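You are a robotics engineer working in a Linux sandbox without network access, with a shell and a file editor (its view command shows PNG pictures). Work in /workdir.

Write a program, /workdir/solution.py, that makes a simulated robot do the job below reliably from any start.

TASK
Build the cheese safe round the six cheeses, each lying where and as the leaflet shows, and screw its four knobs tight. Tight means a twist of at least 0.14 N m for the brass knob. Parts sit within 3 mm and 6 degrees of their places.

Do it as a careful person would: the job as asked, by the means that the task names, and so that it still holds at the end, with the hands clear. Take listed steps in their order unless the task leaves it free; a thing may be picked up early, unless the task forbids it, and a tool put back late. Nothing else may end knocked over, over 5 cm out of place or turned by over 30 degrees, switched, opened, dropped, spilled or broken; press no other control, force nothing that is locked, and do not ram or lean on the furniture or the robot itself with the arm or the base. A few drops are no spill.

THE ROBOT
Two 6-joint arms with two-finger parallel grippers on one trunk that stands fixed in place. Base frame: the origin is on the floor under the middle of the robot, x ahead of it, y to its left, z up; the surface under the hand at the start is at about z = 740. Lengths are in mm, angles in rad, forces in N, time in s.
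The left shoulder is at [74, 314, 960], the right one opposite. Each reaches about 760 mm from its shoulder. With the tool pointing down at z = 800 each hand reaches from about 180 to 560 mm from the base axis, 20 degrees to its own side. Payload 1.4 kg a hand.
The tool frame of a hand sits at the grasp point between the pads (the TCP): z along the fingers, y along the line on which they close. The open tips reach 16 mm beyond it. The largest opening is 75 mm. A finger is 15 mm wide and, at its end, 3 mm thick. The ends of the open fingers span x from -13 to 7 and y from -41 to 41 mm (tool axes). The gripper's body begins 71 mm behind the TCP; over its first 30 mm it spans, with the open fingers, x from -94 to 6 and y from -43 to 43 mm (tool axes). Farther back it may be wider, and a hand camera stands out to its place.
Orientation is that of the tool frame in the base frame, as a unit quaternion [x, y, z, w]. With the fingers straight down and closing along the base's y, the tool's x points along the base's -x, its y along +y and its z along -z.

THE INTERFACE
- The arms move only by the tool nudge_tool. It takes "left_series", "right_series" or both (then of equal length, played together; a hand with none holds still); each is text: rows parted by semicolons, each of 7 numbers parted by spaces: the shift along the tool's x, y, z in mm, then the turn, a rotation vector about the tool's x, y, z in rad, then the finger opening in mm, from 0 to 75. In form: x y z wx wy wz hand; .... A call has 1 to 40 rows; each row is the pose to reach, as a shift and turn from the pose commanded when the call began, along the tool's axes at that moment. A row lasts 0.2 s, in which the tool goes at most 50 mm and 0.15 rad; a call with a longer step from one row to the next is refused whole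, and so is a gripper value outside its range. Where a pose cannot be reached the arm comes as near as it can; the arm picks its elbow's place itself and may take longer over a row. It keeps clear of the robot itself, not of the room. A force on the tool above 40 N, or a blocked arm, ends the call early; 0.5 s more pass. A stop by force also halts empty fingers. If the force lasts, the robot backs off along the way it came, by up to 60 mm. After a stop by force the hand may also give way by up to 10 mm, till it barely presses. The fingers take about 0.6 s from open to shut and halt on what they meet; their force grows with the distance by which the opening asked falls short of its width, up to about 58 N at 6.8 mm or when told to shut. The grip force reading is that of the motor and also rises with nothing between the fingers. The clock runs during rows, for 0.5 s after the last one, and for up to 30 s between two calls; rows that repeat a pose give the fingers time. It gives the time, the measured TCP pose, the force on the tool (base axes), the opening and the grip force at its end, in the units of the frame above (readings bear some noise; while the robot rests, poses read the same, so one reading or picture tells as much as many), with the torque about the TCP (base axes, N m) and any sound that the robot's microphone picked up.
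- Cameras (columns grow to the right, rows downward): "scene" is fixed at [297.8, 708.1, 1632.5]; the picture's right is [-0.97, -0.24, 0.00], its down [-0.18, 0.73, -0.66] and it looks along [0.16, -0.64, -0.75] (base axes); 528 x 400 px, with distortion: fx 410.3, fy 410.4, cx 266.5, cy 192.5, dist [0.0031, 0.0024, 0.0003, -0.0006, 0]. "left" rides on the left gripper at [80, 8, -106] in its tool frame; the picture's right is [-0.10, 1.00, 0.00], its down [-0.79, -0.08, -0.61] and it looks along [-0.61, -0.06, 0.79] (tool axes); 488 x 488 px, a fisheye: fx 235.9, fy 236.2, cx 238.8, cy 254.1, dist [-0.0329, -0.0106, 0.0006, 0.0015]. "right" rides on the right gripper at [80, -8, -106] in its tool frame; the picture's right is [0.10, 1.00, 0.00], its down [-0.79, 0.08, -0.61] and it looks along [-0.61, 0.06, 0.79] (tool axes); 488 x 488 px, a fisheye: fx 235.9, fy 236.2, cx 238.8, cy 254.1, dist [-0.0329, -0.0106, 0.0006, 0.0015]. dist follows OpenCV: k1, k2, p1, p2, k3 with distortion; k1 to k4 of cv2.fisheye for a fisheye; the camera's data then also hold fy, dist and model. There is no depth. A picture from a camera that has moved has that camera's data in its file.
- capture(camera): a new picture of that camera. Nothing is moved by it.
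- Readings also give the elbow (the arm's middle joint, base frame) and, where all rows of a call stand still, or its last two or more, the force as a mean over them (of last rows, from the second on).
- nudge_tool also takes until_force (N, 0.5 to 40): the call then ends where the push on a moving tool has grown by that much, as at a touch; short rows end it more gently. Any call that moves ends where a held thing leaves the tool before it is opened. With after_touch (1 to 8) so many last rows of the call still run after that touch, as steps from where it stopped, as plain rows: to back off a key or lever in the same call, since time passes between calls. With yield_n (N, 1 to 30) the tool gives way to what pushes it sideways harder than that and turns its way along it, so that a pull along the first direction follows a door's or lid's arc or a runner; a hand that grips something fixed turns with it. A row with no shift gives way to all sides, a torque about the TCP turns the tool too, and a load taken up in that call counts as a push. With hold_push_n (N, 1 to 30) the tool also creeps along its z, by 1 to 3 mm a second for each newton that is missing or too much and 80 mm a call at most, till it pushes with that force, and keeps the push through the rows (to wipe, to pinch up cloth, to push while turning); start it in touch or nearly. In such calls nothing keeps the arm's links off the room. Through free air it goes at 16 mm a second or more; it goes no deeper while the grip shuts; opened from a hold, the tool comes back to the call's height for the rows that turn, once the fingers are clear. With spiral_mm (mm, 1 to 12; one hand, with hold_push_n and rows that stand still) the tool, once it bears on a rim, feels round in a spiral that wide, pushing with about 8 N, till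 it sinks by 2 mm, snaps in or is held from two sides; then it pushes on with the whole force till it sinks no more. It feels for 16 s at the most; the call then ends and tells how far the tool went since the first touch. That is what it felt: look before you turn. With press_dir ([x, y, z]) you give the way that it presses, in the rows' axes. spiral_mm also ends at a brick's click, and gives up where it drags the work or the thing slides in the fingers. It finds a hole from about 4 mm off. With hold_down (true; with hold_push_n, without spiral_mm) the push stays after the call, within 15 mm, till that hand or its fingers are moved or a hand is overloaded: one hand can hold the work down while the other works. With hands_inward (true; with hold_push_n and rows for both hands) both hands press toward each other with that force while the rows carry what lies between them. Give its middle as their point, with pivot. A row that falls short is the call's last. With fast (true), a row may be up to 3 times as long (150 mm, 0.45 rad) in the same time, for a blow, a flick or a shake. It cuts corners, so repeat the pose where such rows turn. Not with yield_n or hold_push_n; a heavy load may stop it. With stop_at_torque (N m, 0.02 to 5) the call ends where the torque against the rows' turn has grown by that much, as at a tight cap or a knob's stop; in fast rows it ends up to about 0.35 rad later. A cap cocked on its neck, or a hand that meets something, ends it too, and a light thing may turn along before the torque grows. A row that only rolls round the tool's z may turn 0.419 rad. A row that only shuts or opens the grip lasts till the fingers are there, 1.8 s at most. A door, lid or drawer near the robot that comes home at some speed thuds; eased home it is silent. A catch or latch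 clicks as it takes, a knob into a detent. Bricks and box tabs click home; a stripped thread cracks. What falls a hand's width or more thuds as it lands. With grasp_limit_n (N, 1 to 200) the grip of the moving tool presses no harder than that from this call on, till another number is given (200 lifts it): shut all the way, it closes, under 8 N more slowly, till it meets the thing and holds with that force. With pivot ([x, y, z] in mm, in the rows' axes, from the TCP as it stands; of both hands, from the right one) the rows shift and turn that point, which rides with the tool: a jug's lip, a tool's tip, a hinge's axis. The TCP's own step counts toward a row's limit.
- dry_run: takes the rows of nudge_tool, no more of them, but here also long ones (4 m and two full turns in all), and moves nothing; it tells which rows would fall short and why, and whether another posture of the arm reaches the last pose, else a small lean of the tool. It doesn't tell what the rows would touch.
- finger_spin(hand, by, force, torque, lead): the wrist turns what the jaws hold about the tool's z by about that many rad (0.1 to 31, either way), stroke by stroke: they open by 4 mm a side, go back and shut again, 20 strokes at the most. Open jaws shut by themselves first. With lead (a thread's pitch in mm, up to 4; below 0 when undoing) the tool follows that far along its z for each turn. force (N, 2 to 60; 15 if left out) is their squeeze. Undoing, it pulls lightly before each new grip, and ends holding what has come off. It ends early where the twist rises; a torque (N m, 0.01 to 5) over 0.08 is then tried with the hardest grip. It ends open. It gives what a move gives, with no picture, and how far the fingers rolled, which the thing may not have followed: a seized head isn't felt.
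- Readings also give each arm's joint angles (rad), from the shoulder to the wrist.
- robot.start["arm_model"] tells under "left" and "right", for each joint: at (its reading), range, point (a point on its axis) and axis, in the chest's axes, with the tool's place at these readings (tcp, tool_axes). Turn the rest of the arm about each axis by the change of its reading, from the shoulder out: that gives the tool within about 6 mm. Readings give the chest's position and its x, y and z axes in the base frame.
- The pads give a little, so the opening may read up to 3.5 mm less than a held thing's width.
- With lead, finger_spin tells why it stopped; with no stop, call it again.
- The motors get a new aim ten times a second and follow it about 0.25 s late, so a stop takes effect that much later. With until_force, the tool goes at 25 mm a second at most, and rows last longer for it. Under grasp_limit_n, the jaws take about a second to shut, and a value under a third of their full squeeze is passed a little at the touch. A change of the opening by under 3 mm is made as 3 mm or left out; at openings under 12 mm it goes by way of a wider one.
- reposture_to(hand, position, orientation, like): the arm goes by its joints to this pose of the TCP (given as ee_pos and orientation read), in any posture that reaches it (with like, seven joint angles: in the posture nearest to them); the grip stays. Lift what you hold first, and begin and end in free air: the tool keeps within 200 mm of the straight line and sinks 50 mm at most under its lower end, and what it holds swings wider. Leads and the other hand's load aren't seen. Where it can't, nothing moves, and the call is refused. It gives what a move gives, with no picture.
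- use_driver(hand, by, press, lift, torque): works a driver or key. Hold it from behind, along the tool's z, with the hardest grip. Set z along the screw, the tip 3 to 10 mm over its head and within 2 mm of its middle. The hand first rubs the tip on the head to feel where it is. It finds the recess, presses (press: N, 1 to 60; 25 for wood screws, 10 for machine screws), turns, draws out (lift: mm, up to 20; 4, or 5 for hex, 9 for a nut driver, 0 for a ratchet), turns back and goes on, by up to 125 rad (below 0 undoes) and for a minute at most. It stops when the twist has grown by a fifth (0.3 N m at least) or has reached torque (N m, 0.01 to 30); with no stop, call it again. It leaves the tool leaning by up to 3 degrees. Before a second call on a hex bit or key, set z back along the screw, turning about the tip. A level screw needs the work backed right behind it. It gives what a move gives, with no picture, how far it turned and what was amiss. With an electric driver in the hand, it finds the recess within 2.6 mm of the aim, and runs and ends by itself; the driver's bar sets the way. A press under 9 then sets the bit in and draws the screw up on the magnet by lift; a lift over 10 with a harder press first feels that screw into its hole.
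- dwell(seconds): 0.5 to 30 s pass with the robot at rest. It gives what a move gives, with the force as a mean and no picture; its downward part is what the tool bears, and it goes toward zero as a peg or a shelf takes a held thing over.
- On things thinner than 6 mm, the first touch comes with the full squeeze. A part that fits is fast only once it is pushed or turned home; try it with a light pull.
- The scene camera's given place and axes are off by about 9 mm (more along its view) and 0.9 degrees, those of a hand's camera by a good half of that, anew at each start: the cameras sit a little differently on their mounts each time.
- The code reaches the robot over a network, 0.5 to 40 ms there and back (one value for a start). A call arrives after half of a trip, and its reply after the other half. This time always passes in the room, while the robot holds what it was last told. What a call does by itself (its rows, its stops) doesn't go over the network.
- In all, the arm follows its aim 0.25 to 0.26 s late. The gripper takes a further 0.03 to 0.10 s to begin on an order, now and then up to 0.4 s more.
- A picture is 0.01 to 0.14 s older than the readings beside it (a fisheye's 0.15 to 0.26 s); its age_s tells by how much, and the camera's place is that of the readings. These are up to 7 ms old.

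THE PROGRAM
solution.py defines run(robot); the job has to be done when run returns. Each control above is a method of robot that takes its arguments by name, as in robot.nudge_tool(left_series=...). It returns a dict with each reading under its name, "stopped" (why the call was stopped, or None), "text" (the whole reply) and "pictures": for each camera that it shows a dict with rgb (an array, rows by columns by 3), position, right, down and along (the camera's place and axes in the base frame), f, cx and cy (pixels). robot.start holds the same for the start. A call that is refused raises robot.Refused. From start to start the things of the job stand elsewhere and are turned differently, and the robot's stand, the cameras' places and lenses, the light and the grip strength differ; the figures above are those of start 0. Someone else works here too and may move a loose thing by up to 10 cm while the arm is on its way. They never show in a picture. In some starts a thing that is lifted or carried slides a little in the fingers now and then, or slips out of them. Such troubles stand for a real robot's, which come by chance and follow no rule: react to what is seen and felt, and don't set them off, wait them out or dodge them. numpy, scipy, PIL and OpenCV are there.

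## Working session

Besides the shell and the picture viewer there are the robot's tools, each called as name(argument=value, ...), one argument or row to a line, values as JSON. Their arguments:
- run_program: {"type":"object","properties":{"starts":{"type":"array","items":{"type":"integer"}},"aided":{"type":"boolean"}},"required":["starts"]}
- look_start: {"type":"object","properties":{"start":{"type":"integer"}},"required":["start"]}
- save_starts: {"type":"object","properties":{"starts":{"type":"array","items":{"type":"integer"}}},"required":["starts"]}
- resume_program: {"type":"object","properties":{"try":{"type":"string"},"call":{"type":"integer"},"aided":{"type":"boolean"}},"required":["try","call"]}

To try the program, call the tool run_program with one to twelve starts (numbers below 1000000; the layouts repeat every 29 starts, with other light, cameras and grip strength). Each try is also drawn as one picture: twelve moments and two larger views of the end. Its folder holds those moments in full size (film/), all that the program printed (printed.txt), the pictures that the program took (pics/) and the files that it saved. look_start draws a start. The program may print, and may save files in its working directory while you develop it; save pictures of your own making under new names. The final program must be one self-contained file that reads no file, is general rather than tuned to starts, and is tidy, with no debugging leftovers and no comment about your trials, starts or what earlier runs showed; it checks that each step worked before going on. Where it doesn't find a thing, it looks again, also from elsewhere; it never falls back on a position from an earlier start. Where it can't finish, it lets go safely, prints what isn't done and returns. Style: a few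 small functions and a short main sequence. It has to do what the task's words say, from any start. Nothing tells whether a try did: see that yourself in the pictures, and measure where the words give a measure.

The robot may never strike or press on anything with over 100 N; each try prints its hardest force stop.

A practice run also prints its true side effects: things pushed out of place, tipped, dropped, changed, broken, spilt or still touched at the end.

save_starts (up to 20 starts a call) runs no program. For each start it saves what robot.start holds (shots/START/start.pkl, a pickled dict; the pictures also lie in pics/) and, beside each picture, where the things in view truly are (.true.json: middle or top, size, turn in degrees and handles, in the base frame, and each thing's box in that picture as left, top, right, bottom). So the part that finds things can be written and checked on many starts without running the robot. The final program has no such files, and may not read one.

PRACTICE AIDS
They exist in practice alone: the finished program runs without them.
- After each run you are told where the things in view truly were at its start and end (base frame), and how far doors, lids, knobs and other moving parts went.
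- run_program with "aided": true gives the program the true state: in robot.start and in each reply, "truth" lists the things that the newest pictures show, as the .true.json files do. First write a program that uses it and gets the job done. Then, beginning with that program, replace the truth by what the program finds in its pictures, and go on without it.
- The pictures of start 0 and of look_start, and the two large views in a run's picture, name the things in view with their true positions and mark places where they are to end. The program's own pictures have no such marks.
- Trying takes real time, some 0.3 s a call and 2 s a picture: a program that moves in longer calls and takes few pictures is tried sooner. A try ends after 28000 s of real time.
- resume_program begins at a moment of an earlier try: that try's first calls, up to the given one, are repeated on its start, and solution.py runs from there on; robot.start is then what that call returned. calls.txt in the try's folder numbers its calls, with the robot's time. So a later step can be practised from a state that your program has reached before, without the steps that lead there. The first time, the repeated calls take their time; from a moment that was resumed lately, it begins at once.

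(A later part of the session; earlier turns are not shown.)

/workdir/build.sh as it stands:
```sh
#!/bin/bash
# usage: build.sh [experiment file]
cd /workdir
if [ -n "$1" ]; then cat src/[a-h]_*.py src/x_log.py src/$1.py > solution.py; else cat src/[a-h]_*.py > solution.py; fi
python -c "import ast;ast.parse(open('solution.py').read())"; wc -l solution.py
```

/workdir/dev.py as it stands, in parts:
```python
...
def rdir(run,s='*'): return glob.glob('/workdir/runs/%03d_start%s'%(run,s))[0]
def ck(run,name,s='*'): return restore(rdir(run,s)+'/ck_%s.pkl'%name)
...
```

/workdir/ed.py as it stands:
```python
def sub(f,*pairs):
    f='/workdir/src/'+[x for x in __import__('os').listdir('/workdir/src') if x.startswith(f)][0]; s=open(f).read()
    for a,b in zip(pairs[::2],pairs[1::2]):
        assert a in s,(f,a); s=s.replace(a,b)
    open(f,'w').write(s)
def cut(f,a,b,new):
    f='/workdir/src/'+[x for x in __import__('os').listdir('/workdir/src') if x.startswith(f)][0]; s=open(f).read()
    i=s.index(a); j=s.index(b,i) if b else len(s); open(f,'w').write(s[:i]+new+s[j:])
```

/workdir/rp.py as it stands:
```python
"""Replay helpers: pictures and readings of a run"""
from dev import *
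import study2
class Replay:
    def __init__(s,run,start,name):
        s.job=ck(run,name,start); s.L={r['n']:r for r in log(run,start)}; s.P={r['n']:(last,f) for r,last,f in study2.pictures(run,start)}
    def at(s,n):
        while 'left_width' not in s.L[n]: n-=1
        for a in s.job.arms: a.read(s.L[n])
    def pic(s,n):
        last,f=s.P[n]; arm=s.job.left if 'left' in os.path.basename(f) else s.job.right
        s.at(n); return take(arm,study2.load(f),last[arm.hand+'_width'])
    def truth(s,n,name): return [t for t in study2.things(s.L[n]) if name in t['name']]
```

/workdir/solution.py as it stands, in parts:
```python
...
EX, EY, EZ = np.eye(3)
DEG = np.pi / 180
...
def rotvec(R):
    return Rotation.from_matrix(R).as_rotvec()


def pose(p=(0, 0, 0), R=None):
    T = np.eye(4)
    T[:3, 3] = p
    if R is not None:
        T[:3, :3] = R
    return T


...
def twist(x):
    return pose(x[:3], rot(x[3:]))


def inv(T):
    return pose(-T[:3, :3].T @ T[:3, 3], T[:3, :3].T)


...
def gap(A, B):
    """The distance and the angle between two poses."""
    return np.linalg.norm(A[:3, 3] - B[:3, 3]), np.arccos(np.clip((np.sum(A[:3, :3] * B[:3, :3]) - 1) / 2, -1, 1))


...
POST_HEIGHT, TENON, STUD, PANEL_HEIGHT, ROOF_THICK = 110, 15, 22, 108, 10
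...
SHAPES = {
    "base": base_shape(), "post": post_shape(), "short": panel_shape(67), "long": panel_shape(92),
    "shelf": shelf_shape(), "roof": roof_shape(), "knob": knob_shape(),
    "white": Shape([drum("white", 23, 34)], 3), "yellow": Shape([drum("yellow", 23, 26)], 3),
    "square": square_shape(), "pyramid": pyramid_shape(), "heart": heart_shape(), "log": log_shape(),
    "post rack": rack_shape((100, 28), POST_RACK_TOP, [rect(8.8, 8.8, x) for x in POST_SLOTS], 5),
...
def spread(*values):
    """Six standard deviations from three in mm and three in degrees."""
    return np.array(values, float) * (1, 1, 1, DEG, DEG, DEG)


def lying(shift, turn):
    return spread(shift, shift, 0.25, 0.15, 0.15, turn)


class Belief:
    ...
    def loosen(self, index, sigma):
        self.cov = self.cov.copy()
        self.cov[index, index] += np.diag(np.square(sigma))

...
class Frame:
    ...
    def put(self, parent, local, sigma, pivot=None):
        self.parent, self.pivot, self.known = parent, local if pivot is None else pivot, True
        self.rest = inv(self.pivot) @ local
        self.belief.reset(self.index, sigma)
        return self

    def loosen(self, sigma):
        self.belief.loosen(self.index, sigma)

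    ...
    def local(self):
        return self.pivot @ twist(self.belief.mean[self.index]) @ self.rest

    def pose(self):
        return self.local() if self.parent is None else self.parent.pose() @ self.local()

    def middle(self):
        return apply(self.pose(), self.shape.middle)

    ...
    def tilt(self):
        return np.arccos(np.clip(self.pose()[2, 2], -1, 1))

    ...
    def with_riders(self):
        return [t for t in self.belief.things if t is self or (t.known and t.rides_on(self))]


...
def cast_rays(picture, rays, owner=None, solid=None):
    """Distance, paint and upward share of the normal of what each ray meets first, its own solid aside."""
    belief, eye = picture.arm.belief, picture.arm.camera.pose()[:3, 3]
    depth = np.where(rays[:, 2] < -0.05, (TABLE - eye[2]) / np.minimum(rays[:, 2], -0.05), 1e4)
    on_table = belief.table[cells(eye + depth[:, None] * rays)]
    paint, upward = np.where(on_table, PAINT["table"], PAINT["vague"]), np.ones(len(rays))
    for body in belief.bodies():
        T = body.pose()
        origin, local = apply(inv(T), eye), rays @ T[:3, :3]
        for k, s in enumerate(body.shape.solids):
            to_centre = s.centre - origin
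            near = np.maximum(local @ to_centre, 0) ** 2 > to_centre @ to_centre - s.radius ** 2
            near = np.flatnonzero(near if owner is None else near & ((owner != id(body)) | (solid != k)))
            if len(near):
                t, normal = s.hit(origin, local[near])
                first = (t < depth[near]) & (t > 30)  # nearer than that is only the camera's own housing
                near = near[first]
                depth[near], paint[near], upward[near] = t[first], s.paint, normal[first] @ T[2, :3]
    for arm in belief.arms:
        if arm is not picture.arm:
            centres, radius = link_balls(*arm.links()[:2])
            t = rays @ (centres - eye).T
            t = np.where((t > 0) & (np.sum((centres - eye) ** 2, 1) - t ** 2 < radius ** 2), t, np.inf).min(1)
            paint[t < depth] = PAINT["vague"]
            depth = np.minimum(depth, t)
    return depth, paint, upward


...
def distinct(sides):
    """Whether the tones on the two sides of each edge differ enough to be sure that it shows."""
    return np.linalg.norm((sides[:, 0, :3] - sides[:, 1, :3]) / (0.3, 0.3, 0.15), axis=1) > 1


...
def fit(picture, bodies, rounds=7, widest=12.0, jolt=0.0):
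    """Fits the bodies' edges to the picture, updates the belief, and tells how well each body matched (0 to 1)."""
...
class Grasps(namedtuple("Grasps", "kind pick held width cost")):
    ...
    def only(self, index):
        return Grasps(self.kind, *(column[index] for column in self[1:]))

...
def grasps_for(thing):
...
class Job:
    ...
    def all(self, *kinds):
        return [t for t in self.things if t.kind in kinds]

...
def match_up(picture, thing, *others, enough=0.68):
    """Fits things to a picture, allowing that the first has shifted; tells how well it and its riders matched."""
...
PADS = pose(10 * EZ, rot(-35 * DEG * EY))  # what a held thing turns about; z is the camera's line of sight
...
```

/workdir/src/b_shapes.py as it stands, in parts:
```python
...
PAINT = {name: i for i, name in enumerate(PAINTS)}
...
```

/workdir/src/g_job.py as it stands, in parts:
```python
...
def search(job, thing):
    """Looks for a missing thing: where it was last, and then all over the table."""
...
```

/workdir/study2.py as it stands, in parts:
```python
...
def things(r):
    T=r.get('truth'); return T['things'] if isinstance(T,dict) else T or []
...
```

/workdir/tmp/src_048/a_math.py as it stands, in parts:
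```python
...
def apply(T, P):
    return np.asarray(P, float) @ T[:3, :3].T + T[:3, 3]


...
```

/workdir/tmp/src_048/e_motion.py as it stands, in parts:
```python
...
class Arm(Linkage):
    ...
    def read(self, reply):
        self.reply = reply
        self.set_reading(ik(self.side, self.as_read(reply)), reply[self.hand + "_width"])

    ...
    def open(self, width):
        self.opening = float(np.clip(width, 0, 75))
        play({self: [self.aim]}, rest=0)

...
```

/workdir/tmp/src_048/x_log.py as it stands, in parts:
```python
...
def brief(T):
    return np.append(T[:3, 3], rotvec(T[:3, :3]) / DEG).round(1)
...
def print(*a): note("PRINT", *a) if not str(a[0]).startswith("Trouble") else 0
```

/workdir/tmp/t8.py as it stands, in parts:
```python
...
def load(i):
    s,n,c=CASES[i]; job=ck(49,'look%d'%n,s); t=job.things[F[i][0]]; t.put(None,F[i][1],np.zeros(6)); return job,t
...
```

```bash
cd /workdir; cat src/e_motion.py; sed -n '/^def chain/,/^def motions/p;/^def ik/,/^$/p' src/a_math.py
```

```text
# ---------------------------------------------------------------- moving the arms

class Trouble(Exception):
    """A step did not go as planned."""


class Hopeless(Exception):
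    """The job can't be finished."""


def eased(n):
    t = np.arange(1, n + 1) / n
    return t - np.sin(2 * np.pi * t) / (4 * np.pi)


def play(moves, rest=1, **options):
    """Sends a row for each commanded pose of one or both arms; tells whether the torque asked for ended them."""
    moves = {arm: np.array([*aims] + [aims[-1]] * rest) for arm, aims in moves.items()}
    first = next(iter(moves))
    for k in range(0, len(moves[first]), 40):
        for arm, aims in moves.items():
            rows = np.round([(*D[:3, 3], *rotvec(D[:3, :3]), arm.opening) for D in inv(arm.aim) @ aims[k:k + 40]], 5)
            options[arm.hand + "_series"] = "; ".join(" ".join("%.5f" % v for v in row) for row in rows)
        reply = first.robot.nudge_tool(**options)
        for arm in first.belief.arms:
            arm.read(reply)
        stopped = reply["stopped"] or ("out of reach" in reply["text"] and "a pose was out of reach")
        for arm, aims in moves.items():
            arm.aim, arm.overrun = aims[k:k + 40][-1], np.zeros(3)
            if stopped:
                arm.aim_anew()
                row = np.linalg.norm((aims - arm.aim)[:, :3, 3], axis=1).argmin()
                arm.overrun = (arm.aim - aims[max(row - 2, 0)])[:3, 3]  # how far it went after what made it stop
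        if stopped and "torque" in stopped:
            return True
        if stopped:
            first.blocked += [] if "left the tool" in stopped else [moves[first][-1]]
            raise Trouble(stopped)
    return False


class Arm(Linkage):
    """One arm. Poses given to it are true poses in the room; `aim` is the command, in the terms of its readings."""

    def __init__(self, robot, belief, hand):
        self.robot, self.hand, self.side, self.opening = robot, hand, SIDE[hand], 75.0
        self.aim, self.reply, self.blocked = self.as_read(robot.start), robot.start, []
        self.held, self.held_width, self.overrun = None, 0.0, np.zeros(3)
        mount = inv(self.aim) @ self.camera_of(robot.start["pictures"][hand])
        super().__init__(belief, self.side, ik(self.side, self.aim), mount)

    @staticmethod
    def camera_of(data):
        return pose(data["position"], np.column_stack([data["right"], data["down"], data["along"]]))

    def as_read(self, reply):
        return pose(reply[self.hand + "_ee_pos"], fk(self.side, np.delete(reply[self.hand + "_joint angles"], 2))[:3, :3])

    def read(self, reply):
        self.reply = reply
        self.set_reading(ik(self.side, self.as_read(reply)), reply[self.hand + "_width"])

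    def aim_anew(self):
        """Makes the present pose the command, which a stop has left a little unsure."""
        self.aim = fk(self.side, self.q)
        try:
            self.read(self.robot.reposture_to(
                hand=self.hand, position=self.aim[:3, 3].tolist(), like=self.reply[self.hand + "_joint angles"],
                orientation=Rotation.from_matrix(self.aim[:3, :3]).as_quat().tolist()))
            note("  aim anew", self.hand, brief(inv(self.aim) @ fk(self.side, self.q)), self.reply["text"].split("\n")[-1])
        except self.robot.Refused as refusal:
            print("The %s arm keeps its command: %s" % (self.hand, refusal))

    def reach(self, T):
        """How far one or many poses lie inside the arm's limits and clear of the robot's chest."""
        wrist = np.maximum(T[..., :3, :] @ (-44, 0, -166.3, 1) - (130, np.inf, 900), 0)
        x, T = self.belief.mean, inv(self.foot.pose()) @ T
        true = ik(self.side, T)
        q = true - x[self.offset] - capped(true - ik(self.side, shifted(T, -x[self.trim])))
        return np.min([leeway(true) + 0.02, leeway(q), 2 * (1.2 - q[..., 0]), np.linalg.norm(wrist, axis=-1) / 100 - 1.05], 0)

    def joints_for(self, T):
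        q = true = ik(self.side, inv(self.foot.pose()) @ T)
        for _ in range(6):
            q = true - self.error(np.maximum(q, (-9, -9, FORE_BEND + 0.05, -9, -9, -9)))[0]
        return q

    def aim_for(self, T, push=(0, 0, 0)):
        """The command that holds the tool at a pose while it pushes with some force."""
        q = self.joints_for(T)
        return fk(self.side, q + push @ motions(*self.links_at(q))[:3] / 1000 / STIFFNESS)

    def commanded(self):
        """The true pose that the command stands for."""
        return self.links_at(ik(self.side, self.aim))[2]

    def lag(self):
        """How far the tool trails its command."""
        return (self.commanded() - self.pose())[:3, 3]

    def check_lag(self):
        if np.linalg.norm(self.lag()) > 12:
            self.blocked.append(self.commanded())
            raise Trouble("something is in the way of the %s hand" % self.hand)

    def has_dropped(self):
        return self.held is not None and self.width < 0.6 * self.held_width

    def follow(self, path, speed=1.0, **options):
        """Goes smoothly along a path of closely spaced joint angles."""
        poses = [fk(self.side, q) for q in path]
        steps = np.column_stack([[*map(gap, poses, poses[1:])], np.abs(np.diff(path, axis=0))]) / ((45,) + (0.14,) * 7)
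        rows = np.cumsum([0, *steps.max(1)])
        times = eased(int(1.5 * rows[-1] / speed) + 2) * rows[-1]
        path = np.transpose([np.interp(times, rows, v) for v in path.T])
        return play({self: [fk(self.side, q) for q in path]}, fast=speed > 1, **options)

    def glide(self, aim, step=12.0, **options):
        """Changes the command along a straight line, by about `step` mm a row."""
        d, a = gap(self.aim, aim)
        return play({self: [between(self.aim, aim, t) for t in eased(int(max(d / step, a / 0.08)) + 2)]}, **options)

    def line(self, T, step=12.0, **options):
        return self.glide(self.aim_for(T), step, **options)

    def nudge(self, shift, turn=(0, 0, 0), step=12.0, **options):
        """Changes the command by a shift and a turn in the room's axes."""
        T = self.commanded()
        return self.line(pose(T[:3, 3] + shift, rot(turn) @ T[:3, :3]), step, **options)

    def miss(self, T):
        """The shift and the turn that would bring the tool to a pose."""
        here = self.pose()
        return T[:3, 3] - here[:3, 3], rotvec(T[:3, :3] @ here[:3, :3].T)

    def settle(self, T, tolerance=0.8, tries=3):
        for _ in range(tries):
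            shift, turn = self.miss(T)
            if np.hypot(np.linalg.norm(shift), 70 * np.linalg.norm(turn)) < tolerance:
                break
            self.check_lag()
            self.nudge(0.7 * shift, 0.7 * turn)

    def sink(self, press):
        """Lowers the tool in small steps till it bears on something, with its command so many mm beyond."""
        free = self.lag()[2]
        for _ in range(24):
            if self.lag()[2] > min(free, 0) - press:
                self.nudge(-1.5 * EZ)
                note("  touch", self.pose()[:3, 3], self.lag())

    def open(self, width):
        self.opening = float(np.clip(width, 0, 75))
        play({self: [self.aim]}, rest=0)

    def grip(self, force):
        self.opening = 0.0
        play({self: [self.aim]}, rest=1, grasp_limit_n=force)

    def look(self):
        data = self.robot.capture(camera=self.hand)["pictures"][self.hand]
        self.set_reading(ik(self.side, self.camera_of(data) @ inv(self.mount)), self.width)
        return Picture(data, self)
def chain(side, q):
    """Joint points, joint axes and tool pose for six joint angles."""
    links = (((60, 300 * side, 960), -side * EZ, q[0]), ((20, 0, 0), EY, q[1]), ((0, 0, 264), EY, q[2] - np.pi / 2),
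             ((245, 0, 60), EY, q[3] - np.pi / 2), ((0, 0, -74), side * EX, q[4] - np.pi / 2),
             ((0, 0, 0), side * EZ, q[5]))
    p, R, points, axes = np.zeros(3), np.eye(3), [], []
    for step, axis, angle in links:
        p = p + R @ step
        points.append(p)
        axes.append(R @ axis)
        R = R @ rot(axis * angle)
    return np.array(points), np.array(axes), pose(p + R @ (-44.0, 0, -166.3), R @ DOWN)


def fk(side, q):
    return chain(side, q)[2]


def ik(side, T):
def ik(side, T):
    """Joint angles (elbow up) for one or many tool poses; the arm is straight for those beyond its reach."""
    """Joint angles (elbow up) for one or many tool poses; the arm is straight for those beyond its reach."""
    x, y, z = (T[..., :3, i] for i in range(3))
    x, y, z = (T[..., :3, i] for i in range(3))
    wrist = T[..., :3, 3] - 44.0 * x - 166.3 * z - (60, 300 * side, 960)
    wrist = T[..., :3, 3] - 44.0 * x - 166.3 * z - (60, 300 * side, 960)
    turn = np.arctan2(wrist[..., 1], wrist[..., 0])
    turn = np.arctan2(wrist[..., 1], wrist[..., 0])
    ahead, across = (np.stack([np.cos(a), np.sin(a), 0 * a], -1) for a in (turn, turn + np.pi / 2))
    ahead, across = (np.stack([np.cos(a), np.sin(a), 0 * a], -1) for a in (turn, turn + np.pi / 2))
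    swing = np.arcsin(np.clip(np.sum(across * z, -1), -1, 1))
    swing = np.arcsin(np.clip(np.sum(across * z, -1), -1, 1))
    pitch = np.arctan2(-np.sum(ahead * z, -1), -z[..., 2])
    pitch = np.arctan2(-np.sum(ahead * z, -1), -z[..., 2])
    roll = np.arctan2(-np.sum(across * x, -1), np.sum(across * y, -1))
    roll = np.arctan2(-np.sum(across * x, -1), np.sum(across * y, -1))
    out, up = np.sum(ahead * wrist, -1) - 20 + 74 * np.sin(pitch), wrist[..., 2] + 74 * np.cos(pitch)
    out, up = np.sum(ahead * wrist, -1) - 20 + 74 * np.sin(pitch), wrist[..., 2] + 74 * np.cos(pitch)
    bend = np.arccos(np.clip((out ** 2 + up ** 2 - UPPER ** 2 - FORE ** 2) / (2 * UPPER * FORE), -1, 1))
    bend = np.arccos(np.clip((out ** 2 + up ** 2 - UPPER ** 2 - FORE ** 2) / (2 * UPPER * FORE), -1, 1))
    shoulder = np.arctan2(out, up) - np.arctan2(FORE * np.sin(bend), UPPER + FORE * np.cos(bend))
    shoulder = np.arctan2(out, up) - np.arctan2(FORE * np.sin(bend), UPPER + FORE * np.cos(bend))
    elbow = bend + FORE_BEND
    elbow = bend + FORE_BEND
    return np.stack([-side * turn, shoulder, elbow, pitch - shoulder - elbow + np.pi, side * swing + np.pi / 2,
    return np.stack([-side * turn, shoulder, elbow, pitch - shoulder - elbow + np.pi, side * swing + np.pi / 2,
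                     side * roll], -1)
                     side * roll], -1)



def leeway(q):
    """How far joint angles lie inside their limits; 100 mm short of full stretch counts as 1 rad."""
    spare = (UPPER + FORE) * (1 - np.cos(np.maximum(q[..., 2] - FORE_BEND, 0) / 2))
    return np.minimum(np.minimum(q - Q_LOW, Q_HIGH - q).min(-1), spare / 100)


def motions(points, axes, T):
```

```bash
cd /workdir; sed -n '/^class Shape/,/^def rect/p;/^def post_shape/,/^def panel_shape/p' src/b_shapes.py | head -75; sed -n '/^def panel_shape/,/^$/p' src/b_shapes.py; sed -n '/def edges/,/def hit/p' src/b_shapes.py; cat > tmp/fm.py <<'E'
import re,glob,numpy as np
for f in sorted(glob.glob('/workdir/runs/050_start*/notes.txt')):
    L=open(f).read().split('\n'); done=0
    idx=[i for i,l in enumerate(L) if ' inspected ' in l and ' inspected ' not in L[i-1]]
    for i in idx:
        k=0
        while ' inspected ' in L[i+k]: k+=1
        kinds=[L[i+j].split('inspected ')[1].split()[0] for j in range(k)]
        if 'post' not in kinds: continue
        def first(l):
            if 'HIDDEN' in l: return 'H'
            m=re.search(r'WIDE\d+ ([\d.]+)',l); return (m.group(1) if m else re.search(r'see \w+ ([\d.]+):',l).group(1))[1:]
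        print(f.split('/')[3],' '.join('%s %s/%s'%(kinds[j][0],first(L[i-2*k-1+j]),first(L[i-k+j])) for j in range(k) if kinds[j] in('post','short','long')))
        break
E
python tmp/fm.py
```

```text
class Shape:
    """Solids with points spread along their edges."""

    def __init__(self, solids, step=4.0, sharp=0.8):
        self.solids, rows = solids, []
        for k, solid in enumerate(solids):
            for a, b, left, right in solid.edges():
                length = np.linalg.norm(b - a)
                n = max(int(length / step), int(length > 1.4))
                rows += [(*(a + (b - a) * (i + 0.5) / n), *unit(b - a), *left, *right, k) for i in range(n)]
        rows = np.array(rows)
        for k, solid in enumerate(solids):
            aside = 0.4 * (rows[:, 6:9] - rows[:, 9:12])
            seam = np.minimum(solid.distance(rows[:, :3] + aside), solid.distance(rows[:, :3] - aside)) < 0
            same = [j != k and solids[j].paint == solid.paint for j in rows[:, 12].astype(int)]
            rows = rows[~(seam & same)]
        self.points, self.along, self.left, self.right = (rows[:, i:i + 3] for i in (0, 3, 6, 9))
        self.solid, self.crease = rows[:, 12].astype(int), np.sum(self.left * self.right, 1) < sharp
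        self.paint = np.array([s.paint for s in solids])[self.solid]
        self.low, self.high = self.points.min(0), self.points.max(0)
        self.middle, self.box = (self.low + self.high) / 2, np.array([*itertools.product(*zip(self.low, self.high))])
        cloud = np.vstack([s.rings.reshape(-1, 3) for s in solids] + [self.points])
        self.cloud = cloud[np.unique(cloud // 5, axis=0, return_index=True)[1]]

    def distance(self, P):
        return np.min([s.distance(P) for s in self.solids if len(s.rings) > 1], 0)


CORNERS = rect(100.0, 75.0)
BASE_TOP, SHELF_TOP, RACK_TOP, POST_RACK_TOP = 24, 56, 20, 22
POST_HEIGHT, TENON, STUD, PANEL_HEIGHT, ROOF_THICK = 110, 15, 22, 108, 10
POST_SLOTS, PANEL_SLOTS = (-75, -25, 25, 75), (-57, -19, 19, 57)


def base_shape():
    return Shape([prism("marble", rect(120, 95), 0, BASE_TOP)]
                 + [Solid("hole", (BASE_TOP + 0.1, rect(8.8, 8.8, *corner))) for corner in CORNERS]
                 + [Solid("mat", (BASE_TOP + 0.2, disc(24.9, x, n=28))) for x in (-52.3, 0, 52.3)], 5)


def post_shape(a=13, groove=4.9, floor=6.8):
def post_shape(a=13, groove=4.9, floor=6.8):
    blocks = ((-a, -a, floor, floor), (floor, -a, a, -groove), (-a, floor, -groove, a), (groove, groove, a, a))
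    blocks = ((-a, -a, floor, floor), (floor, -a, a, -groove), (-a, floor, -groove, a), (groove, groove, a, a))
    return Shape([prism("teak", [(x, y), (X, y), (X, Y), (x, Y)], 0, POST_HEIGHT) for x, y, X, Y in blocks]
    return Shape([prism("teak", [(x, y), (X, y), (X, Y), (x, Y)], 0, POST_HEIGHT) for x, y, X, Y in blocks]
                 + [prism("teak", rect(7.5, 7.5), -TENON, 0),
                 + [prism("teak", rect(7.5, 7.5), -TENON, 0),
                    prism("brass", disc(2.9, n=10), POST_HEIGHT, POST_HEIGHT + STUD)], 3.5)
                    prism("brass", disc(2.9, n=10), POST_HEIGHT, POST_HEIGHT + STUD)], 3.5)




def panel_shape(half, bar=13, stile=14):
def panel_shape(half, bar=13, stile=14):
    return Shape([prism("pine", rect(stile / 2, 4, s * (half - stile / 2)), 0, PANEL_HEIGHT) for s in (-1, 1)]
                 + [prism("pine", rect(half - stile, 4), z, z + bar) for z in (0, PANEL_HEIGHT - bar)]
                 + [prism("vague", rect(half - stile, 0.3), bar, PANEL_HEIGHT - bar)], 5)


def shelf_shape(under=SHELF_TOP - 11.6):
    return Shape([prism("pine", rect(85, 6.75, 0, y), under, SHELF_TOP) for y in np.linspace(-53.25, 53.25, 4)]
                 + [prism("pine", rect(4.75, 60, x), under, SHELF_TOP) for x in (-80.25, 80.25)]
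                 + [prism("pine", rect(5, 5, *corner), 0, under) for corner in rect(80, 55)], 5)


def roof_shape():
    return Shape([prism("teak", rect(116, 91), 0, ROOF_THICK),
                  Solid("pine", (ROOF_THICK, disc(11.8)), (34.4, disc(11.8)), (37, disc(9.2)))]
                 + [Solid("hole", (ROOF_THICK + 0.1, disc(4.5, *corner, n=12))) for corner in CORNERS], 5)


def drum(paint, r, height, foot=3.0):
    return Solid(paint, (0, disc(r - foot)), (foot, disc(r)), (height - 4, disc(r)), (height, disc(r - 4)))
def panel_shape(half, bar=13, stile=14):
    return Shape([prism("pine", rect(stile / 2, 4, s * (half - stile / 2)), 0, PANEL_HEIGHT) for s in (-1, 1)]
                 + [prism("pine", rect(half - stile, 4), z, z + bar) for z in (0, PANEL_HEIGHT - bar)]
                 + [prism("vague", rect(half - stile, 0.3), bar, PANEL_HEIGHT - bar)], 5)

    def edges(self):
        """Start, end, and the normals of the faces on the left and on the right of each edge."""
        ring, after = self.rings, np.roll(self.rings, -1, 1)
        walls = unit(np.cross(after[1:] - ring[:-1], ring[1:] - after[:-1]))
        cap = np.broadcast_to(self.up, ring[:1].shape)
        faces = np.concatenate([-cap, walls, cap])
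        around = np.stack([ring, after, faces[1:], faces[:-1]], 2).reshape(-1, 4, 3)
        upward = np.stack([ring[:-1], ring[1:], np.roll(walls, 1, 1), walls], 2).reshape(-1, 4, 3)
        edges = np.concatenate([around, upward])
        return edges[np.sum(np.cross(edges[:, 2], edges[:, 3]) * (edges[:, 1] - edges[:, 0]), 1) > -1e-6]

    def distance(self, P):
        return (P @ self.planes[:, :3].T + self.planes[:, 3]).max(-1)

    def hit(self, origin, rays):
050_start0 p .71/.74 p .76/.59 p H/.50 p .64/.30 s .68/.62 l .81/.75 s .75/.80 l .73/.76
050_start17 p .59/.55 p .47/.36 p .35/.39 p .59/.69 s .50/.77 l .49/.46 s .54/.54 l .60/.60
050_start20 p .60/.76 p .27/.52 p .32/.81 p .70/.66 s .30/.22
050_start22 p H/.70 p .65/.57 p .55/.73 p .62/.63 s .61/.76 l .71/.80 s .62/.66 l .61/.57
050_start23 p .60/.70 p .63/.67 p .61/.64 p .30/.72 s .56/.65 l .64/.55 s .66/.71
050_start25 p .58/.41 p .62/.59 p .69/.61 p H/.59 s .71/.77 l .66/.57 s .61/.81 l .59/.78
050_start26 p .65/.70 p .61/.63 p .71/.41 p .59/.53 s .61/.28 s .78/.66
050_start27 p .66/.61 p .70/.62 p .52/.65
050_start28 p .64/.61 p .60/.74 p .66/.71 p .49/.72 s .66/.79 l .66/.84 s .69/.71
050_start32 p .53/.76 p .72/.64 p .69/.76 p .68/.79
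```

```bash
cd /workdir; export OMP_NUM_THREADS=1; cp -r src tmp/src_050; python - <<'E'
import sys; sys.path.insert(0,'/workdir')
from ed import *
sub('b', 'def __init__(self, solids, step=4.0, sharp=0.8):', 'def __init__(self, solids, step=4.0, sharp=0.8, least=1):',
 'n = max(int(length / step), int(length > 1.4))', 'n = max(int(length / step), least * (length > 1.4))',
 'bar, PANEL_HEIGHT - bar)], 5)', 'bar, PANEL_HEIGHT - bar)], 5, least=4)')
sub('c', "first = (t < depth[near]) & (t > 30)  # nearer than that is only the camera's own housing", "first = (t < depth[near]) & (t > 30 * (body.kind == \"palm\"))  # the camera looks out of its housing")
E
./build.sh x2; cat > tmp/hh.py <<'E'
"""in-hand tracking harness: records all hypotheses"""
import sys,re,time; sys.path.insert(0,'/workdir')
from rp import *
import solution as S
last={}
_se=S.search_edges; _eg=S.edge_geometry
def eg(p,b,i):
    last['b']=b; last['i']=i; return _eg(p,b,i)
def se(p,uv,nm,sides,sg):
    o,w=_se(p,uv,nm,sides,sg); last[last['b']]=(last['i'],nm,w.copy(),S.distinct(sides)); return o,w
S.edge_geometry=eg; S.search_edges=se
def hyps(pic,thing,arm):
    belief=thing.belief
    swing, sink = np.r_[0 * EY, EY], np.r_[-(arm.pose() @ PADS)[2, :3], 0 * EY]
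    sigma = spread(4, 0.3, 4, 0.5, 5, 0.5)
    jolts = [k * swing for k in (0, 1.5, -1.5, 3, -3, 5, -5)] + [k * sink for k in (2, 4, 6)]
    mean,cov,res=belief.mean,belief.cov,[]
    for jolt in (None,*jolts):
        belief.mean,belief.cov,st=mean,cov,0*mean
        if res:
            thing.loosen(sigma*np.maximum(1,np.abs(jolt))); st[thing.index]=jolt*sigma
        last.pop(thing,None)
        S.fit(pic,[thing,*arm.parts],9 if res else 7,jolt=st)
        res.append((thing.local(),last.get(thing),belief.mean[thing.index]-mean[thing.index]))
    belief.mean,belief.cov=mean,cov
    return res
rng=np.random.default_rng(1); out=[]; t0=time.time()
for s in map(int,sys.argv[2:]):
    N=open(rdir(50,s)+'/notes.txt').read().split('\n'); num=lambda l:int(l[1:5]); seen=Counter(); R=None
    for i,l in enumerate(N):
        m=re.search(r'CHECKPOINT (post|short|long)(\d+)',l)
        if not m or 'PICK '+m.group(1) not in N[i+1]: continue
        kind=m.group(1); seen[kind]+=1
        if seen[kind] not in ((1,4) if kind=='post' else (1,)): continue
        g=next(j for j in range(i,len(N)) if '  grip' in N[j])
        ns=[]
        for l2 in N[g:]:
            if 'left at' in l2 or 'rouble' in l2 or 'ROUBLE' in l2 or len(ns)==2: break
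            if re.search(r'see \w+ [\d.]+: '+kind,l2): ns.append(num(l2))
        if len(ns)<2: continue
        if R is None: R=Replay(50,s,m.group(1)+m.group(2))
        job=R.job=ck(50,m.group(1)+m.group(2),s)
        for t in job.things: t.shape=SHAPES[t.kind]
        xy=np.array(re.search(r'\[([-\d. ]+)\]',N[i+1][12:]).group(1).split(),float)
        thing=min(job.all(kind),key=lambda t:np.linalg.norm(t.pose()[:2,3]-xy))
        hv=[num(x) for x in N[i:g] if '  moved' in x][-1]
        pic=R.pic(hv); arm=pic.arm; root=thing.parent or thing
        root.loosen(lying(2,2))
        if kind!='post': thing.loosen(spread(1.5,.3,0,2,0,0))
        S.match_up(pic,thing,*[t for t in root.with_riders() if t is not thing],*arm.parts)
        R.at(num(N[g])-1); G=grasps_for(thing); k=np.argmin([np.dot(gap(thing.pose()@T,arm.pose()),(1,100)) for T in G.pick]); grasp=G.only(k)
        off=inv(arm.pose())@thing.pose()@grasp.pick
        slip=twist(np.array([off[0,3],0,off[2,3],0,rotvec(off[:3,:3])[1],0]))
        thing.put(arm,slip@inv(grasp.held),spread(1.5,.5,1.5,1,2,1),PADS); arm.held=thing
        for c,n in enumerate(ns):
            pic=R.pic(n); b=job.belief
            if c: thing.loosen(spread(.4,.1,.4,.1,.4,.1))
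            saved=b.mean.copy(),b.cov.copy()
            S.fit(pic,[thing,*arm.parts]); ref=thing.local(); good=b.mean.copy(),b.cov.copy()
            tr=min([t for t in study2.things(R.L[n]) if ('grooved' if kind=='post' else kind) in t['name']],key=lambda t:np.linalg.norm(np.array(t['centre'])-thing.middle()),default={'tilt':-1})
            info=(s,n,kind,tr['tilt'],round(thing.tilt()/DEG,1))
            for p in range(2):
                b.mean,b.cov=saved[0].copy(),saved[1].copy(); d=np.zeros(6)
                if p:
                    d[4]=rng.choice([-1,1])*rng.uniform(0,14)*DEG; d[:3]=(arm.pose()@PADS)[2,:3]*rng.uniform(0,7); d[1]=0
                    b.mean[thing.index]+=d
                out.append((info,d,ref,hyps(pic,thing,arm)))
            b.mean,b.cov=good
    print(s,len(out),round(time.time()-t0),flush=True)
pickle.dump(out,open('/workdir/tmp/hh_%s.pkl'%sys.argv[1],'wb'))
E
timeout 560 python tmp/hh.py a 27 20 0 17 23 26 28 32
```

```text
2724 solution.pyTraceback (most recent call last):
  File "/workdir/tmp/hh.py", line 50, in <module>
    S.match_up(pic,thing,*[t for t in root.with_riders() if t is not thing],*arm.parts)
    ~~~~~~~~~~^^^^^^^^^^^^^^^^^^^^^^^^^^^^^^^^^^^^^^^^^^^^^^^^^^^^^^^^^^^^^^^^^^^^^^^^^
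  File "/workdir/solution.py", line 1640, in match_up
    note("  see", arm.hand, "%.2f:" % match, *["%s %.2f/%d" % (t.kind, *v) for t, v in scores.items()], "WIDE%d %.2f" % (width, results[0][0]) if width else "", "HIDDEN" * bool(hidden))
    ~~~~^^^^^^^^^^^^^^^^^^^^^^^^^^^^^^^^^^^^^^^^^^^^^^^^^^^^^^^^^^^^^^^^^^^^^^^^^^^^^^^^^^^^^^^^^^^^^^^^^^^^^^^^^^^^^^^^^^^^^^^^^^^^^^^^^^^^^^^^^^^^^^^^^^^^^^^^^^^^^^^^^^^^^^^^^^^^^^^^^
  File "/workdir/solution.py", line 2656, in note
    f.write("[%4d %5.0f] " % (Spy.robot.n, Spy.t) + " ".join(str(round(float(x), 2) if isinstance(x, (float, np.floating)) else x) for x in a) + "\n")
                              ^^^^^^^^^^^
AttributeError: 'NoneType' object has no attribute 'n'
```

```bash
cd /workdir; export OMP_NUM_THREADS=1; sed -i 's/^last={}/S.note=lambda *a:0\nlast={}/' tmp/hh.py; timeout 560 python tmp/hh.py a 27 20 0 17 23 26 28 32 2>&1 | tail -12 | cut -c1-200
```

```text
27 12 11
20 24 23
0 40 38
17 56 53
23 72 65
26 84 76
28 100 89
32 112 99
```

```bash
cd /workdir; export OMP_NUM_THREADS=1; sed -i "s/if seen\[kind\] not in .*/pass/; s/for p in range(2)/for p in range(3)/" tmp/hh.py; timeout 560 python tmp/hh.py a 27 20 0 17 23 26 28 32 22 25 2>&1 | tail -1; cat > tmp/he.py <<'E'
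import sys; sys.path.insert(0,'/workdir')
from dev import *
D=pickle.load(open('/workdir/tmp/hh_%s.pkl'%sys.argv[1],'rb'))
def err(kind,A,B):
    h=SHAPES[kind].high[0]*(kind!='post'); P=np.array([(h,0,0),(-h,0,0)])
    return np.abs(apply(inv(B)@A,P)-P).max()
def score(kind,rec,stud,cross,prior=3):
    if rec is None: return 0
    i,nm,w,d=rec; k=d*np.where(SHAPES[kind].paint[i]==PAINT['brass'],stud,1.0)
    k=k*(1+cross*nm[:,1]**2)
    return (k*w).sum()/(k.sum()+prior)
def run(stud,cross,margin,slope,enough,stop,v=0):
    fp=[];rec=[]
    for info,d,ref,H in D:
        kind=info[2]; sc=[]
        for n,(T,r,mv) in enumerate(H):
            sc.append(score(kind,r,stud,cross)-margin*bool(n)-slope*min(err(kind,T,H[0][0]),4)*bool(n))
            if max(sc)>min(enough,1 if len(sc)<4 else stop): break
        e=err(kind,H[np.argmax(sc)][0],ref); o=min(err(kind,h[0],ref) for h in H)
        (rec if d.any() else fp).append((kind=='post',e,o,len(sc)))
        if v and e>2.5: print(info,np.round(d[4]/DEG),round(e,1),round(o,1),np.round(sc,2),np.argmin([err(kind,h[0],ref) for h in H]))
    out=[]
    for a in (np.array(fp),np.array(rec)):
        for p in (1,0):
            b=a[a[:,0]==p]; out.append('%d/%d/%d(%d)of%d n%.0f'%((b[:,1]>1.5).sum(),(b[:,1]>2.5).sum(),(b[:,1]>5).sum(),(b[:,2]>2.5).sum(),len(b),b[:,3].mean()))
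    print((stud,cross,margin,slope,enough,stop),*out,sep=' | ')
if __name__=='__main__':
    run(1,0,.08,0,.68,.52)
    for stud in (1,.3):
        for cross in (0,2,5):
            for margin,slope in ((.08,0),(.04,0),(.02,.015)):
                run(stud,cross,margin,slope,.68,1)
E
python tmp/he.py a
```

```text
25 534 444
(1, 0, 0.08, 0, 0.68, 0.52) | 26/26/24(0)of124 n9 | 18/18/17(0)of54 n7 | 210/202/183(164)of248 n10 | 85/80/73(64)of108 n8
(1, 0, 0.08, 0, 0.68, 1) | 26/26/24(0)of124 n11 | 18/18/17(0)of54 n8 | 210/202/183(164)of248 n11 | 81/76/71(64)of108 n10
(1, 0, 0.04, 0, 0.68, 1) | 34/34/32(0)of124 n11 | 23/22/21(0)of54 n8 | 195/187/177(164)of248 n11 | 80/75/67(64)of108 n10
(1, 0, 0.02, 0.015, 0.68, 1) | 26/26/24(0)of124 n11 | 18/18/17(0)of54 n8 | 208/200/183(164)of248 n11 | 81/76/71(64)of108 n10
(1, 2, 0.08, 0, 0.68, 1) | 30/30/27(0)of124 n11 | 21/20/19(0)of54 n8 | 197/190/178(164)of248 n11 | 77/72/66(64)of108 n10
(1, 2, 0.04, 0, 0.68, 1) | 41/41/38(0)of124 n11 | 26/25/23(0)of54 n8 | 193/188/177(164)of248 n11 | 79/74/65(64)of108 n9
(1, 2, 0.02, 0.015, 0.68, 1) | 30/30/27(0)of124 n11 | 20/19/18(0)of54 n8 | 194/190/178(164)of248 n11 | 77/72/66(64)of108 n10
(1, 5, 0.08, 0, 0.68, 1) | 36/36/33(0)of124 n11 | 24/23/22(0)of54 n8 | 194/188/175(164)of248 n11 | 77/72/67(64)of108 n10
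(1, 5, 0.04, 0, 0.68, 1) | 42/42/39(0)of124 n11 | 26/25/23(0)of54 n8 | 193/188/176(164)of248 n11 | 79/74/67(64)of108 n9
(1, 5, 0.02, 0.015, 0.68, 1) | 36/36/33(0)of124 n11 | 24/23/22(0)of54 n8 | 193/189/175(164)of248 n11 | 77/72/67(64)of108 n10
(0.3, 0, 0.08, 0, 0.68, 1) | 26/26/24(0)of124 n11 | 18/18/17(0)of54 n8 | 208/198/178(164)of248 n11 | 81/76/71(64)of108 n10
(0.3, 0, 0.04, 0, 0.68, 1) | 35/34/32(0)of124 n11 | 23/22/21(0)of54 n8 | 194/188/175(164)of248 n11 | 80/75/67(64)of108 n10
(0.3, 0, 0.02, 0.015, 0.68, 1) | 25/25/23(0)of124 n11 | 18/18/17(0)of54 n8 | 207/198/179(164)of248 n11 | 81/76/71(64)of108 n10
(0.3, 2, 0.08, 0, 0.68, 1) | 28/28/26(0)of124 n11 | 21/20/19(0)of54 n8 | 197/190/175(164)of248 n11 | 77/72/66(64)of108 n10
(0.3, 2, 0.04, 0, 0.68, 1) | 42/42/40(0)of124 n11 | 26/25/23(0)of54 n8 | 194/189/177(164)of248 n11 | 79/74/65(64)of108 n9
(0.3, 2, 0.02, 0.015, 0.68, 1) | 27/27/25(0)of124 n11 | 20/19/18(0)of54 n8 | 192/188/175(164)of248 n11 | 77/72/66(64)of108 n10
(0.3, 5, 0.08, 0, 0.68, 1) | 35/35/32(0)of124 n11 | 24/23/22(0)of54 n8 | 193/189/174(164)of248 n11 | 77/72/67(64)of108 n10
(0.3, 5, 0.04, 0, 0.68, 1) | 44/44/41(0)of124 n11 | 26/25/23(0)of54 n8 | 191/187/176(164)of248 n11 | 79/74/67(64)of108 n9
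(0.3, 5, 0.02, 0.015, 0.68, 1) | 34/34/31(0)of124 n11 | 24/23/22(0)of54 n8 | 191/188/174(164)of248 n11 | 77/72/67(64)of108 n10
```

```bash
cd /workdir; export OMP_NUM_THREADS=1; python - a <<'E'
import sys; sys.path.insert(0,'/workdir/tmp')
from he import *
for info,d,ref,H in D[:60:3]:
    print(info,[round(score(info[2],h[1],1,0),2) for h in H[:5]], brief(ref).round())
E
sed -n '/^def take/,/^def overlay/p' dev.py; sed -n '/^def pictures/,/^def [a-oq-z]/p' study2.py
```

```text
(27, 380, 'post', 0, np.float64(1.6)) [np.float64(0.19), np.float64(0.19), np.float64(0.17), np.float64(0.18), np.float64(0.19)] [  45.    1.   81.    0. -149.    0.]
(27, 382, 'post', 1, np.float64(16.7)) [np.float64(0.17), np.float64(0.16), np.float64(0.15), np.float64(0.19), np.float64(0.2)] [  46.    0.   80.    1. -149.   -0.]
(27, 409, 'post', 0, np.float64(1.1)) [np.float64(0.29), np.float64(0.31), np.float64(0.31), np.float64(0.31), np.float64(0.3)] [ 15.   2.  89. 178.   0. -15.]
(27, 411, 'post', 1, np.float64(1.7)) [np.float64(0.26), np.float64(0.26), np.float64(0.25), np.float64(0.25), np.float64(0.25)] [ 14.   3.  89. 178.   2. -14.]
(27, 441, 'post', 0, np.float64(4.2)) [0, 0, 0, 0, 0] [ 321.    0.  191. -122. -122.   11.]
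(27, 443, 'post', 0, np.float64(19.3)) [0, 0, 0, 0, 0] [ 321.    0.  191. -122. -122.   11.]
(27, 471, 'post', 0, np.float64(18.1)) [0, 0, 0, 0, 0] [ 304.    0.  194. -121. -121.   12.]
(27, 473, 'post', 4, np.float64(3.1)) [0, 0, 0, 0, 0] [ 304.    0.  194. -121. -121.   12.]
(27, 599, 'post', 0, np.float64(0.1)) [0, 0, 0, 0, 0] [382.  -0. 183. 179.  -0. -18.]
(27, 601, 'post', 0, np.float64(0.1)) [0, 0, 0, 0, 0] [382.  -0. 183. 179.  -0. -18.]
(27, 628, 'short', 0, np.float64(0.6)) [np.float64(0.13), np.float64(0.11), np.float64(0.11), np.float64(0.1), np.float64(0.14)] [ 31.   1. 101. 177.   1. -30.]
(27, 630, 'short', 0, np.float64(1.1)) [np.float64(0.08), np.float64(0.1), np.float64(0.12), np.float64(0.09), np.float64(0.12)] [ 32.   2. 101. 176.   1. -30.]
(27, 742, 'short', 0, np.float64(19.0)) [np.float64(0.07), np.float64(0.09), np.float64(0.1), np.float64(0.1), np.float64(0.12)] [  33.   -1.  100. -177.   -0.   29.]
(27, 744, 'short', 0, np.float64(4.3)) [np.float64(0.11), np.float64(0.14), np.float64(0.14), np.float64(0.14), np.float64(0.1)] [  33.   -1.   98. -177.   -0.   30.]
(27, 1015, 'short', 1, np.float64(3.0)) [0, 0, 0, 0, 0] [242.  -0. 227. 179.  -0. -18.]
(27, 1017, 'short', 1, np.float64(2.1)) [0, 0, 0, 0, 0] [242.  -0. 227. 179.  -0. -18.]
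(20, 407, 'post', 1, np.float64(1.3)) [np.float64(0.57), np.float64(0.56), np.float64(0.57), np.float64(0.56), np.float64(0.57)] [  51.    1.   73.    1. -140.    1.]
(20, 409, 'post', 1, np.float64(0.4)) [np.float64(0.5), np.float64(0.5), np.float64(0.48), np.float64(0.5), np.float64(0.47)] [  51.    1.   73.    1. -140.    1.]
(20, 435, 'post', 0, np.float64(0.5)) [np.float64(0.48), np.float64(0.5), np.float64(0.5), np.float64(0.5), np.float64(0.5)] [  38.    0.   81. -110. -111.   29.]
(20, 437, 'post', 1, np.float64(1.2)) [np.float64(0.55), np.float64(0.56), np.float64(0.56), np.float64(0.56), np.float64(0.56)] [  38.    0.   81. -110. -111.   30.]
def take(arm,p,w=75.0):
    arm.set_reading(ik(arm.side,cam_pose(p)@inv(arm.mount)),w); return Picture(p,arm)
def overlay(pic,bodies,scale=3,box=None,found=True):
def pictures(run,s):
    d=rdir(run,s); L=log(run,s); files=sorted(glob.glob(d+'/pics/*.json')); files=[f for f in files if 'true' not in f]
    caps=[r for r in L if r['call']=='capture']; files=[f for f in files if not os.path.basename(f).startswith('000')]
    assert len(files)==len(caps),(len(files),len(caps))
    last=None; it=iter(files)
    for r in L:
        if 'left_width' in r: last=r
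        if r['call']=='capture':
            f=next(it); yield r,last,f
def load(f):
```

```bash
cd /workdir; export OMP_NUM_THREADS=1; ls runs/050_start27/pics | sed -n '1,3p;$p'; sed -i "s|files=sorted(glob.glob(d+'/pics/\*.json'))|files=sorted(glob.glob(d+'/pics/*.json'),key=lambda f:int(os.path.basename(f).split('_')[0]))|" study2.py; timeout 560 python tmp/hh.py b 27 28 32 22 25 2>&1 | tail -1; python - <<'E'
import pickle
A=pickle.load(open('/workdir/tmp/hh_a.pkl','rb')); B=pickle.load(open('/workdir/tmp/hh_b.pkl','rb'))
pickle.dump([a for a in A if a[0][0] in (20,0,17,23,26)]+B,open('/workdir/tmp/hh_a.pkl','wb'))
E
python tmp/he.py a
```

```text
000_left.json
000_left.png
000_right.json
991_right.png
25 342 291
(1, 0, 0.08, 0, 0.68, 0.52) | 4/4/4(0)of124 n5 | 10/10/9(0)of54 n3 | 108/87/43(17)of248 n7 | 53/44/35(21)of108 n5
(1, 0, 0.08, 0, 0.68, 1) | 4/4/4(0)of124 n11 | 10/10/9(0)of54 n7 | 107/85/42(17)of248 n11 | 48/39/31(21)of108 n9
(1, 0, 0.04, 0, 0.68, 1) | 7/4/4(0)of124 n11 | 11/10/9(0)of54 n6 | 52/33/21(17)of248 n11 | 42/33/25(21)of108 n8
(1, 0, 0.02, 0.015, 0.68, 1) | 5/4/4(0)of124 n11 | 10/10/9(0)of54 n7 | 96/78/42(17)of248 n11 | 48/39/31(21)of108 n9
(1, 2, 0.08, 0, 0.68, 1) | 6/4/3(0)of124 n11 | 11/10/9(0)of54 n6 | 62/43/26(17)of248 n11 | 37/29/24(21)of108 n9
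(1, 2, 0.04, 0, 0.68, 1) | 11/6/5(0)of124 n11 | 11/10/9(0)of54 n6 | 48/30/20(17)of248 n11 | 37/29/22(21)of108 n8
(1, 2, 0.02, 0.015, 0.68, 1) | 9/4/3(0)of124 n11 | 10/9/8(0)of54 n6 | 57/42/27(17)of248 n11 | 37/29/24(21)of108 n9
(1, 5, 0.08, 0, 0.68, 1) | 10/6/5(0)of124 n11 | 10/9/8(0)of54 n6 | 52/35/24(17)of248 n11 | 35/27/22(21)of108 n8
(1, 5, 0.04, 0, 0.68, 1) | 11/6/5(0)of124 n11 | 10/9/8(0)of54 n6 | 50/32/22(17)of248 n11 | 37/29/22(21)of108 n7
(1, 5, 0.02, 0.015, 0.68, 1) | 11/6/5(0)of124 n11 | 10/9/8(0)of54 n6 | 53/37/25(17)of248 n11 | 35/27/22(21)of108 n8
(0.3, 0, 0.08, 0, 0.68, 1) | 4/4/4(0)of124 n10 | 10/10/9(0)of54 n7 | 100/80/42(17)of248 n11 | 48/39/31(21)of108 n9
(0.3, 0, 0.04, 0, 0.68, 1) | 6/5/5(0)of124 n10 | 11/10/9(0)of54 n6 | 56/39/23(17)of248 n11 | 42/33/25(21)of108 n8
(0.3, 0, 0.02, 0.015, 0.68, 1) | 5/4/4(0)of124 n10 | 10/10/9(0)of54 n7 | 94/77/42(17)of248 n11 | 48/39/31(21)of108 n9
(0.3, 2, 0.08, 0, 0.68, 1) | 5/4/4(0)of124 n11 | 11/10/9(0)of54 n6 | 57/42/25(17)of248 n11 | 37/29/24(21)of108 n9
(0.3, 2, 0.04, 0, 0.68, 1) | 11/7/7(0)of124 n11 | 11/10/9(0)of54 n6 | 46/32/21(17)of248 n11 | 37/29/22(21)of108 n8
(0.3, 2, 0.02, 0.015, 0.68, 1) | 8/4/4(0)of124 n11 | 10/9/8(0)of54 n6 | 52/40/25(17)of248 n11 | 37/29/24(21)of108 n9
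(0.3, 5, 0.08, 0, 0.68, 1) | 8/6/5(0)of124 n11 | 10/9/8(0)of54 n6 | 47/34/23(17)of248 n11 | 35/27/22(21)of108 n8
(0.3, 5, 0.04, 0, 0.68, 1) | 11/7/6(0)of124 n11 | 10/9/8(0)of54 n6 | 44/31/22(17)of248 n11 | 37/29/22(21)of108 n7
(0.3, 5, 0.02, 0.015, 0.68, 1) | 10/5/4(0)of124 n11 | 10/9/8(0)of54 n6 | 46/34/24(17)of248 n11 | 35/27/22(21)of108 n8
```

```bash
cd /workdir; export OMP_NUM_THREADS=1; python - a <<'E'
import sys; sys.path.insert(0,'/workdir/tmp')
from he import *
np.set_printoptions(linewidth=200,suppress=True)
for info,d,ref,H in D:
    if d.any(): continue
    kind=info[2]; sc=np.array([score(kind,h[1],.3,3) for h in H]); k=np.argmax(sc-.04*(np.arange(11)>0)); e=err(kind,H[k][0],ref)
    if e>1.5: print(info[:4],float(info[4]),round(sc[0],2),k,round(sc[k],2),round(e,1),(H[k][2]/spread(1,1,1,1,1,1)).round(1)[[0,2,4]])
E
```

```text
(20, 531, 'short', 2) 0.2 0.43 1 0.67 4.3 [-1.3  1.9 -1.1]
(0, 723, 'long', 0) 0.5 0.6 8 0.72 2.2 [ 3.2 -0.7 -0.1]
(23, 364, 'post', 0) 14.9 0.13 1 0.18 6.1 [6.1 2.  1.2]
(23, 366, 'post', 1) 14.2 0.11 9 0.2 14.6 [14.7  0.9 -1.7]
(23, 409, 'post', 0) 0.1 0.0 5 0.53 63.5 [ -2.7   1.2 -14.3]
(23, 541, 'short', 2) 17.5 0.09 10 0.17 42.4 [ 37.7 -11.2   8.3]
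(23, 543, 'short', 0) 17.4 0.08 10 0.17 36.6 [32.6 -6.1  4.8]
(23, 706, 'long', 1) 0.4 0.65 1 0.8 24.6 [-2.8 26.7 -0.5]
(23, 708, 'long', 0) 0.6 0.23 6 0.45 32.7 [-5.6 -3.1 14.2]
(23, 773, 'long', 0) 12.1 0.34 5 0.73 34.0 [ -2.5  13.4 -10.8]
(23, 775, 'long', 0) 11.6 0.0 4 0.29 25.1 [ 6.7 -6.7  9.4]
(26, 540, 'post', 1) 0.7 0.4 1 0.59 5.0 [ 4.4  2.3 -0.2]
(27, 380, 'post', 0) 0.8 0.43 5 0.49 2.1 [-3.1  0.7  0.2]
(27, 382, 'post', 1) 0.3 0.43 9 0.5 10.5 [ 9.7  4.4 -4.8]
(27, 471, 'post', 0) 0.6 0.41 9 0.63 12.2 [10.   8.3  0.3]
(27, 473, 'post', 4) 4.1 0.35 5 0.56 13.3 [11.   7.3 -0.7]
(27, 601, 'post', 1) 0.5 0.43 6 0.52 1.7 [ 1.5  1.5 -0. ]
(28, 533, 'post', 2) 0.9 0.5 4 0.63 2.1 [ 1.2  2.  -1.7]
(32, 742, 'long', 11) 0.8 0.41 5 0.65 18.7 [  0.5  -0.4 -11.5]
(22, 483, 'short', 1) 2.5 0.5 10 0.73 12.7 [12.4  9.7 -1.4]
(22, 485, 'short', 4) 1.7 0.51 1 0.74 10.2 [9.2 2.9 1.9]
(25, 374, 'post', 0) 0.4 0.58 6 0.63 1.7 [-1.5 -0.9  0.8]
```

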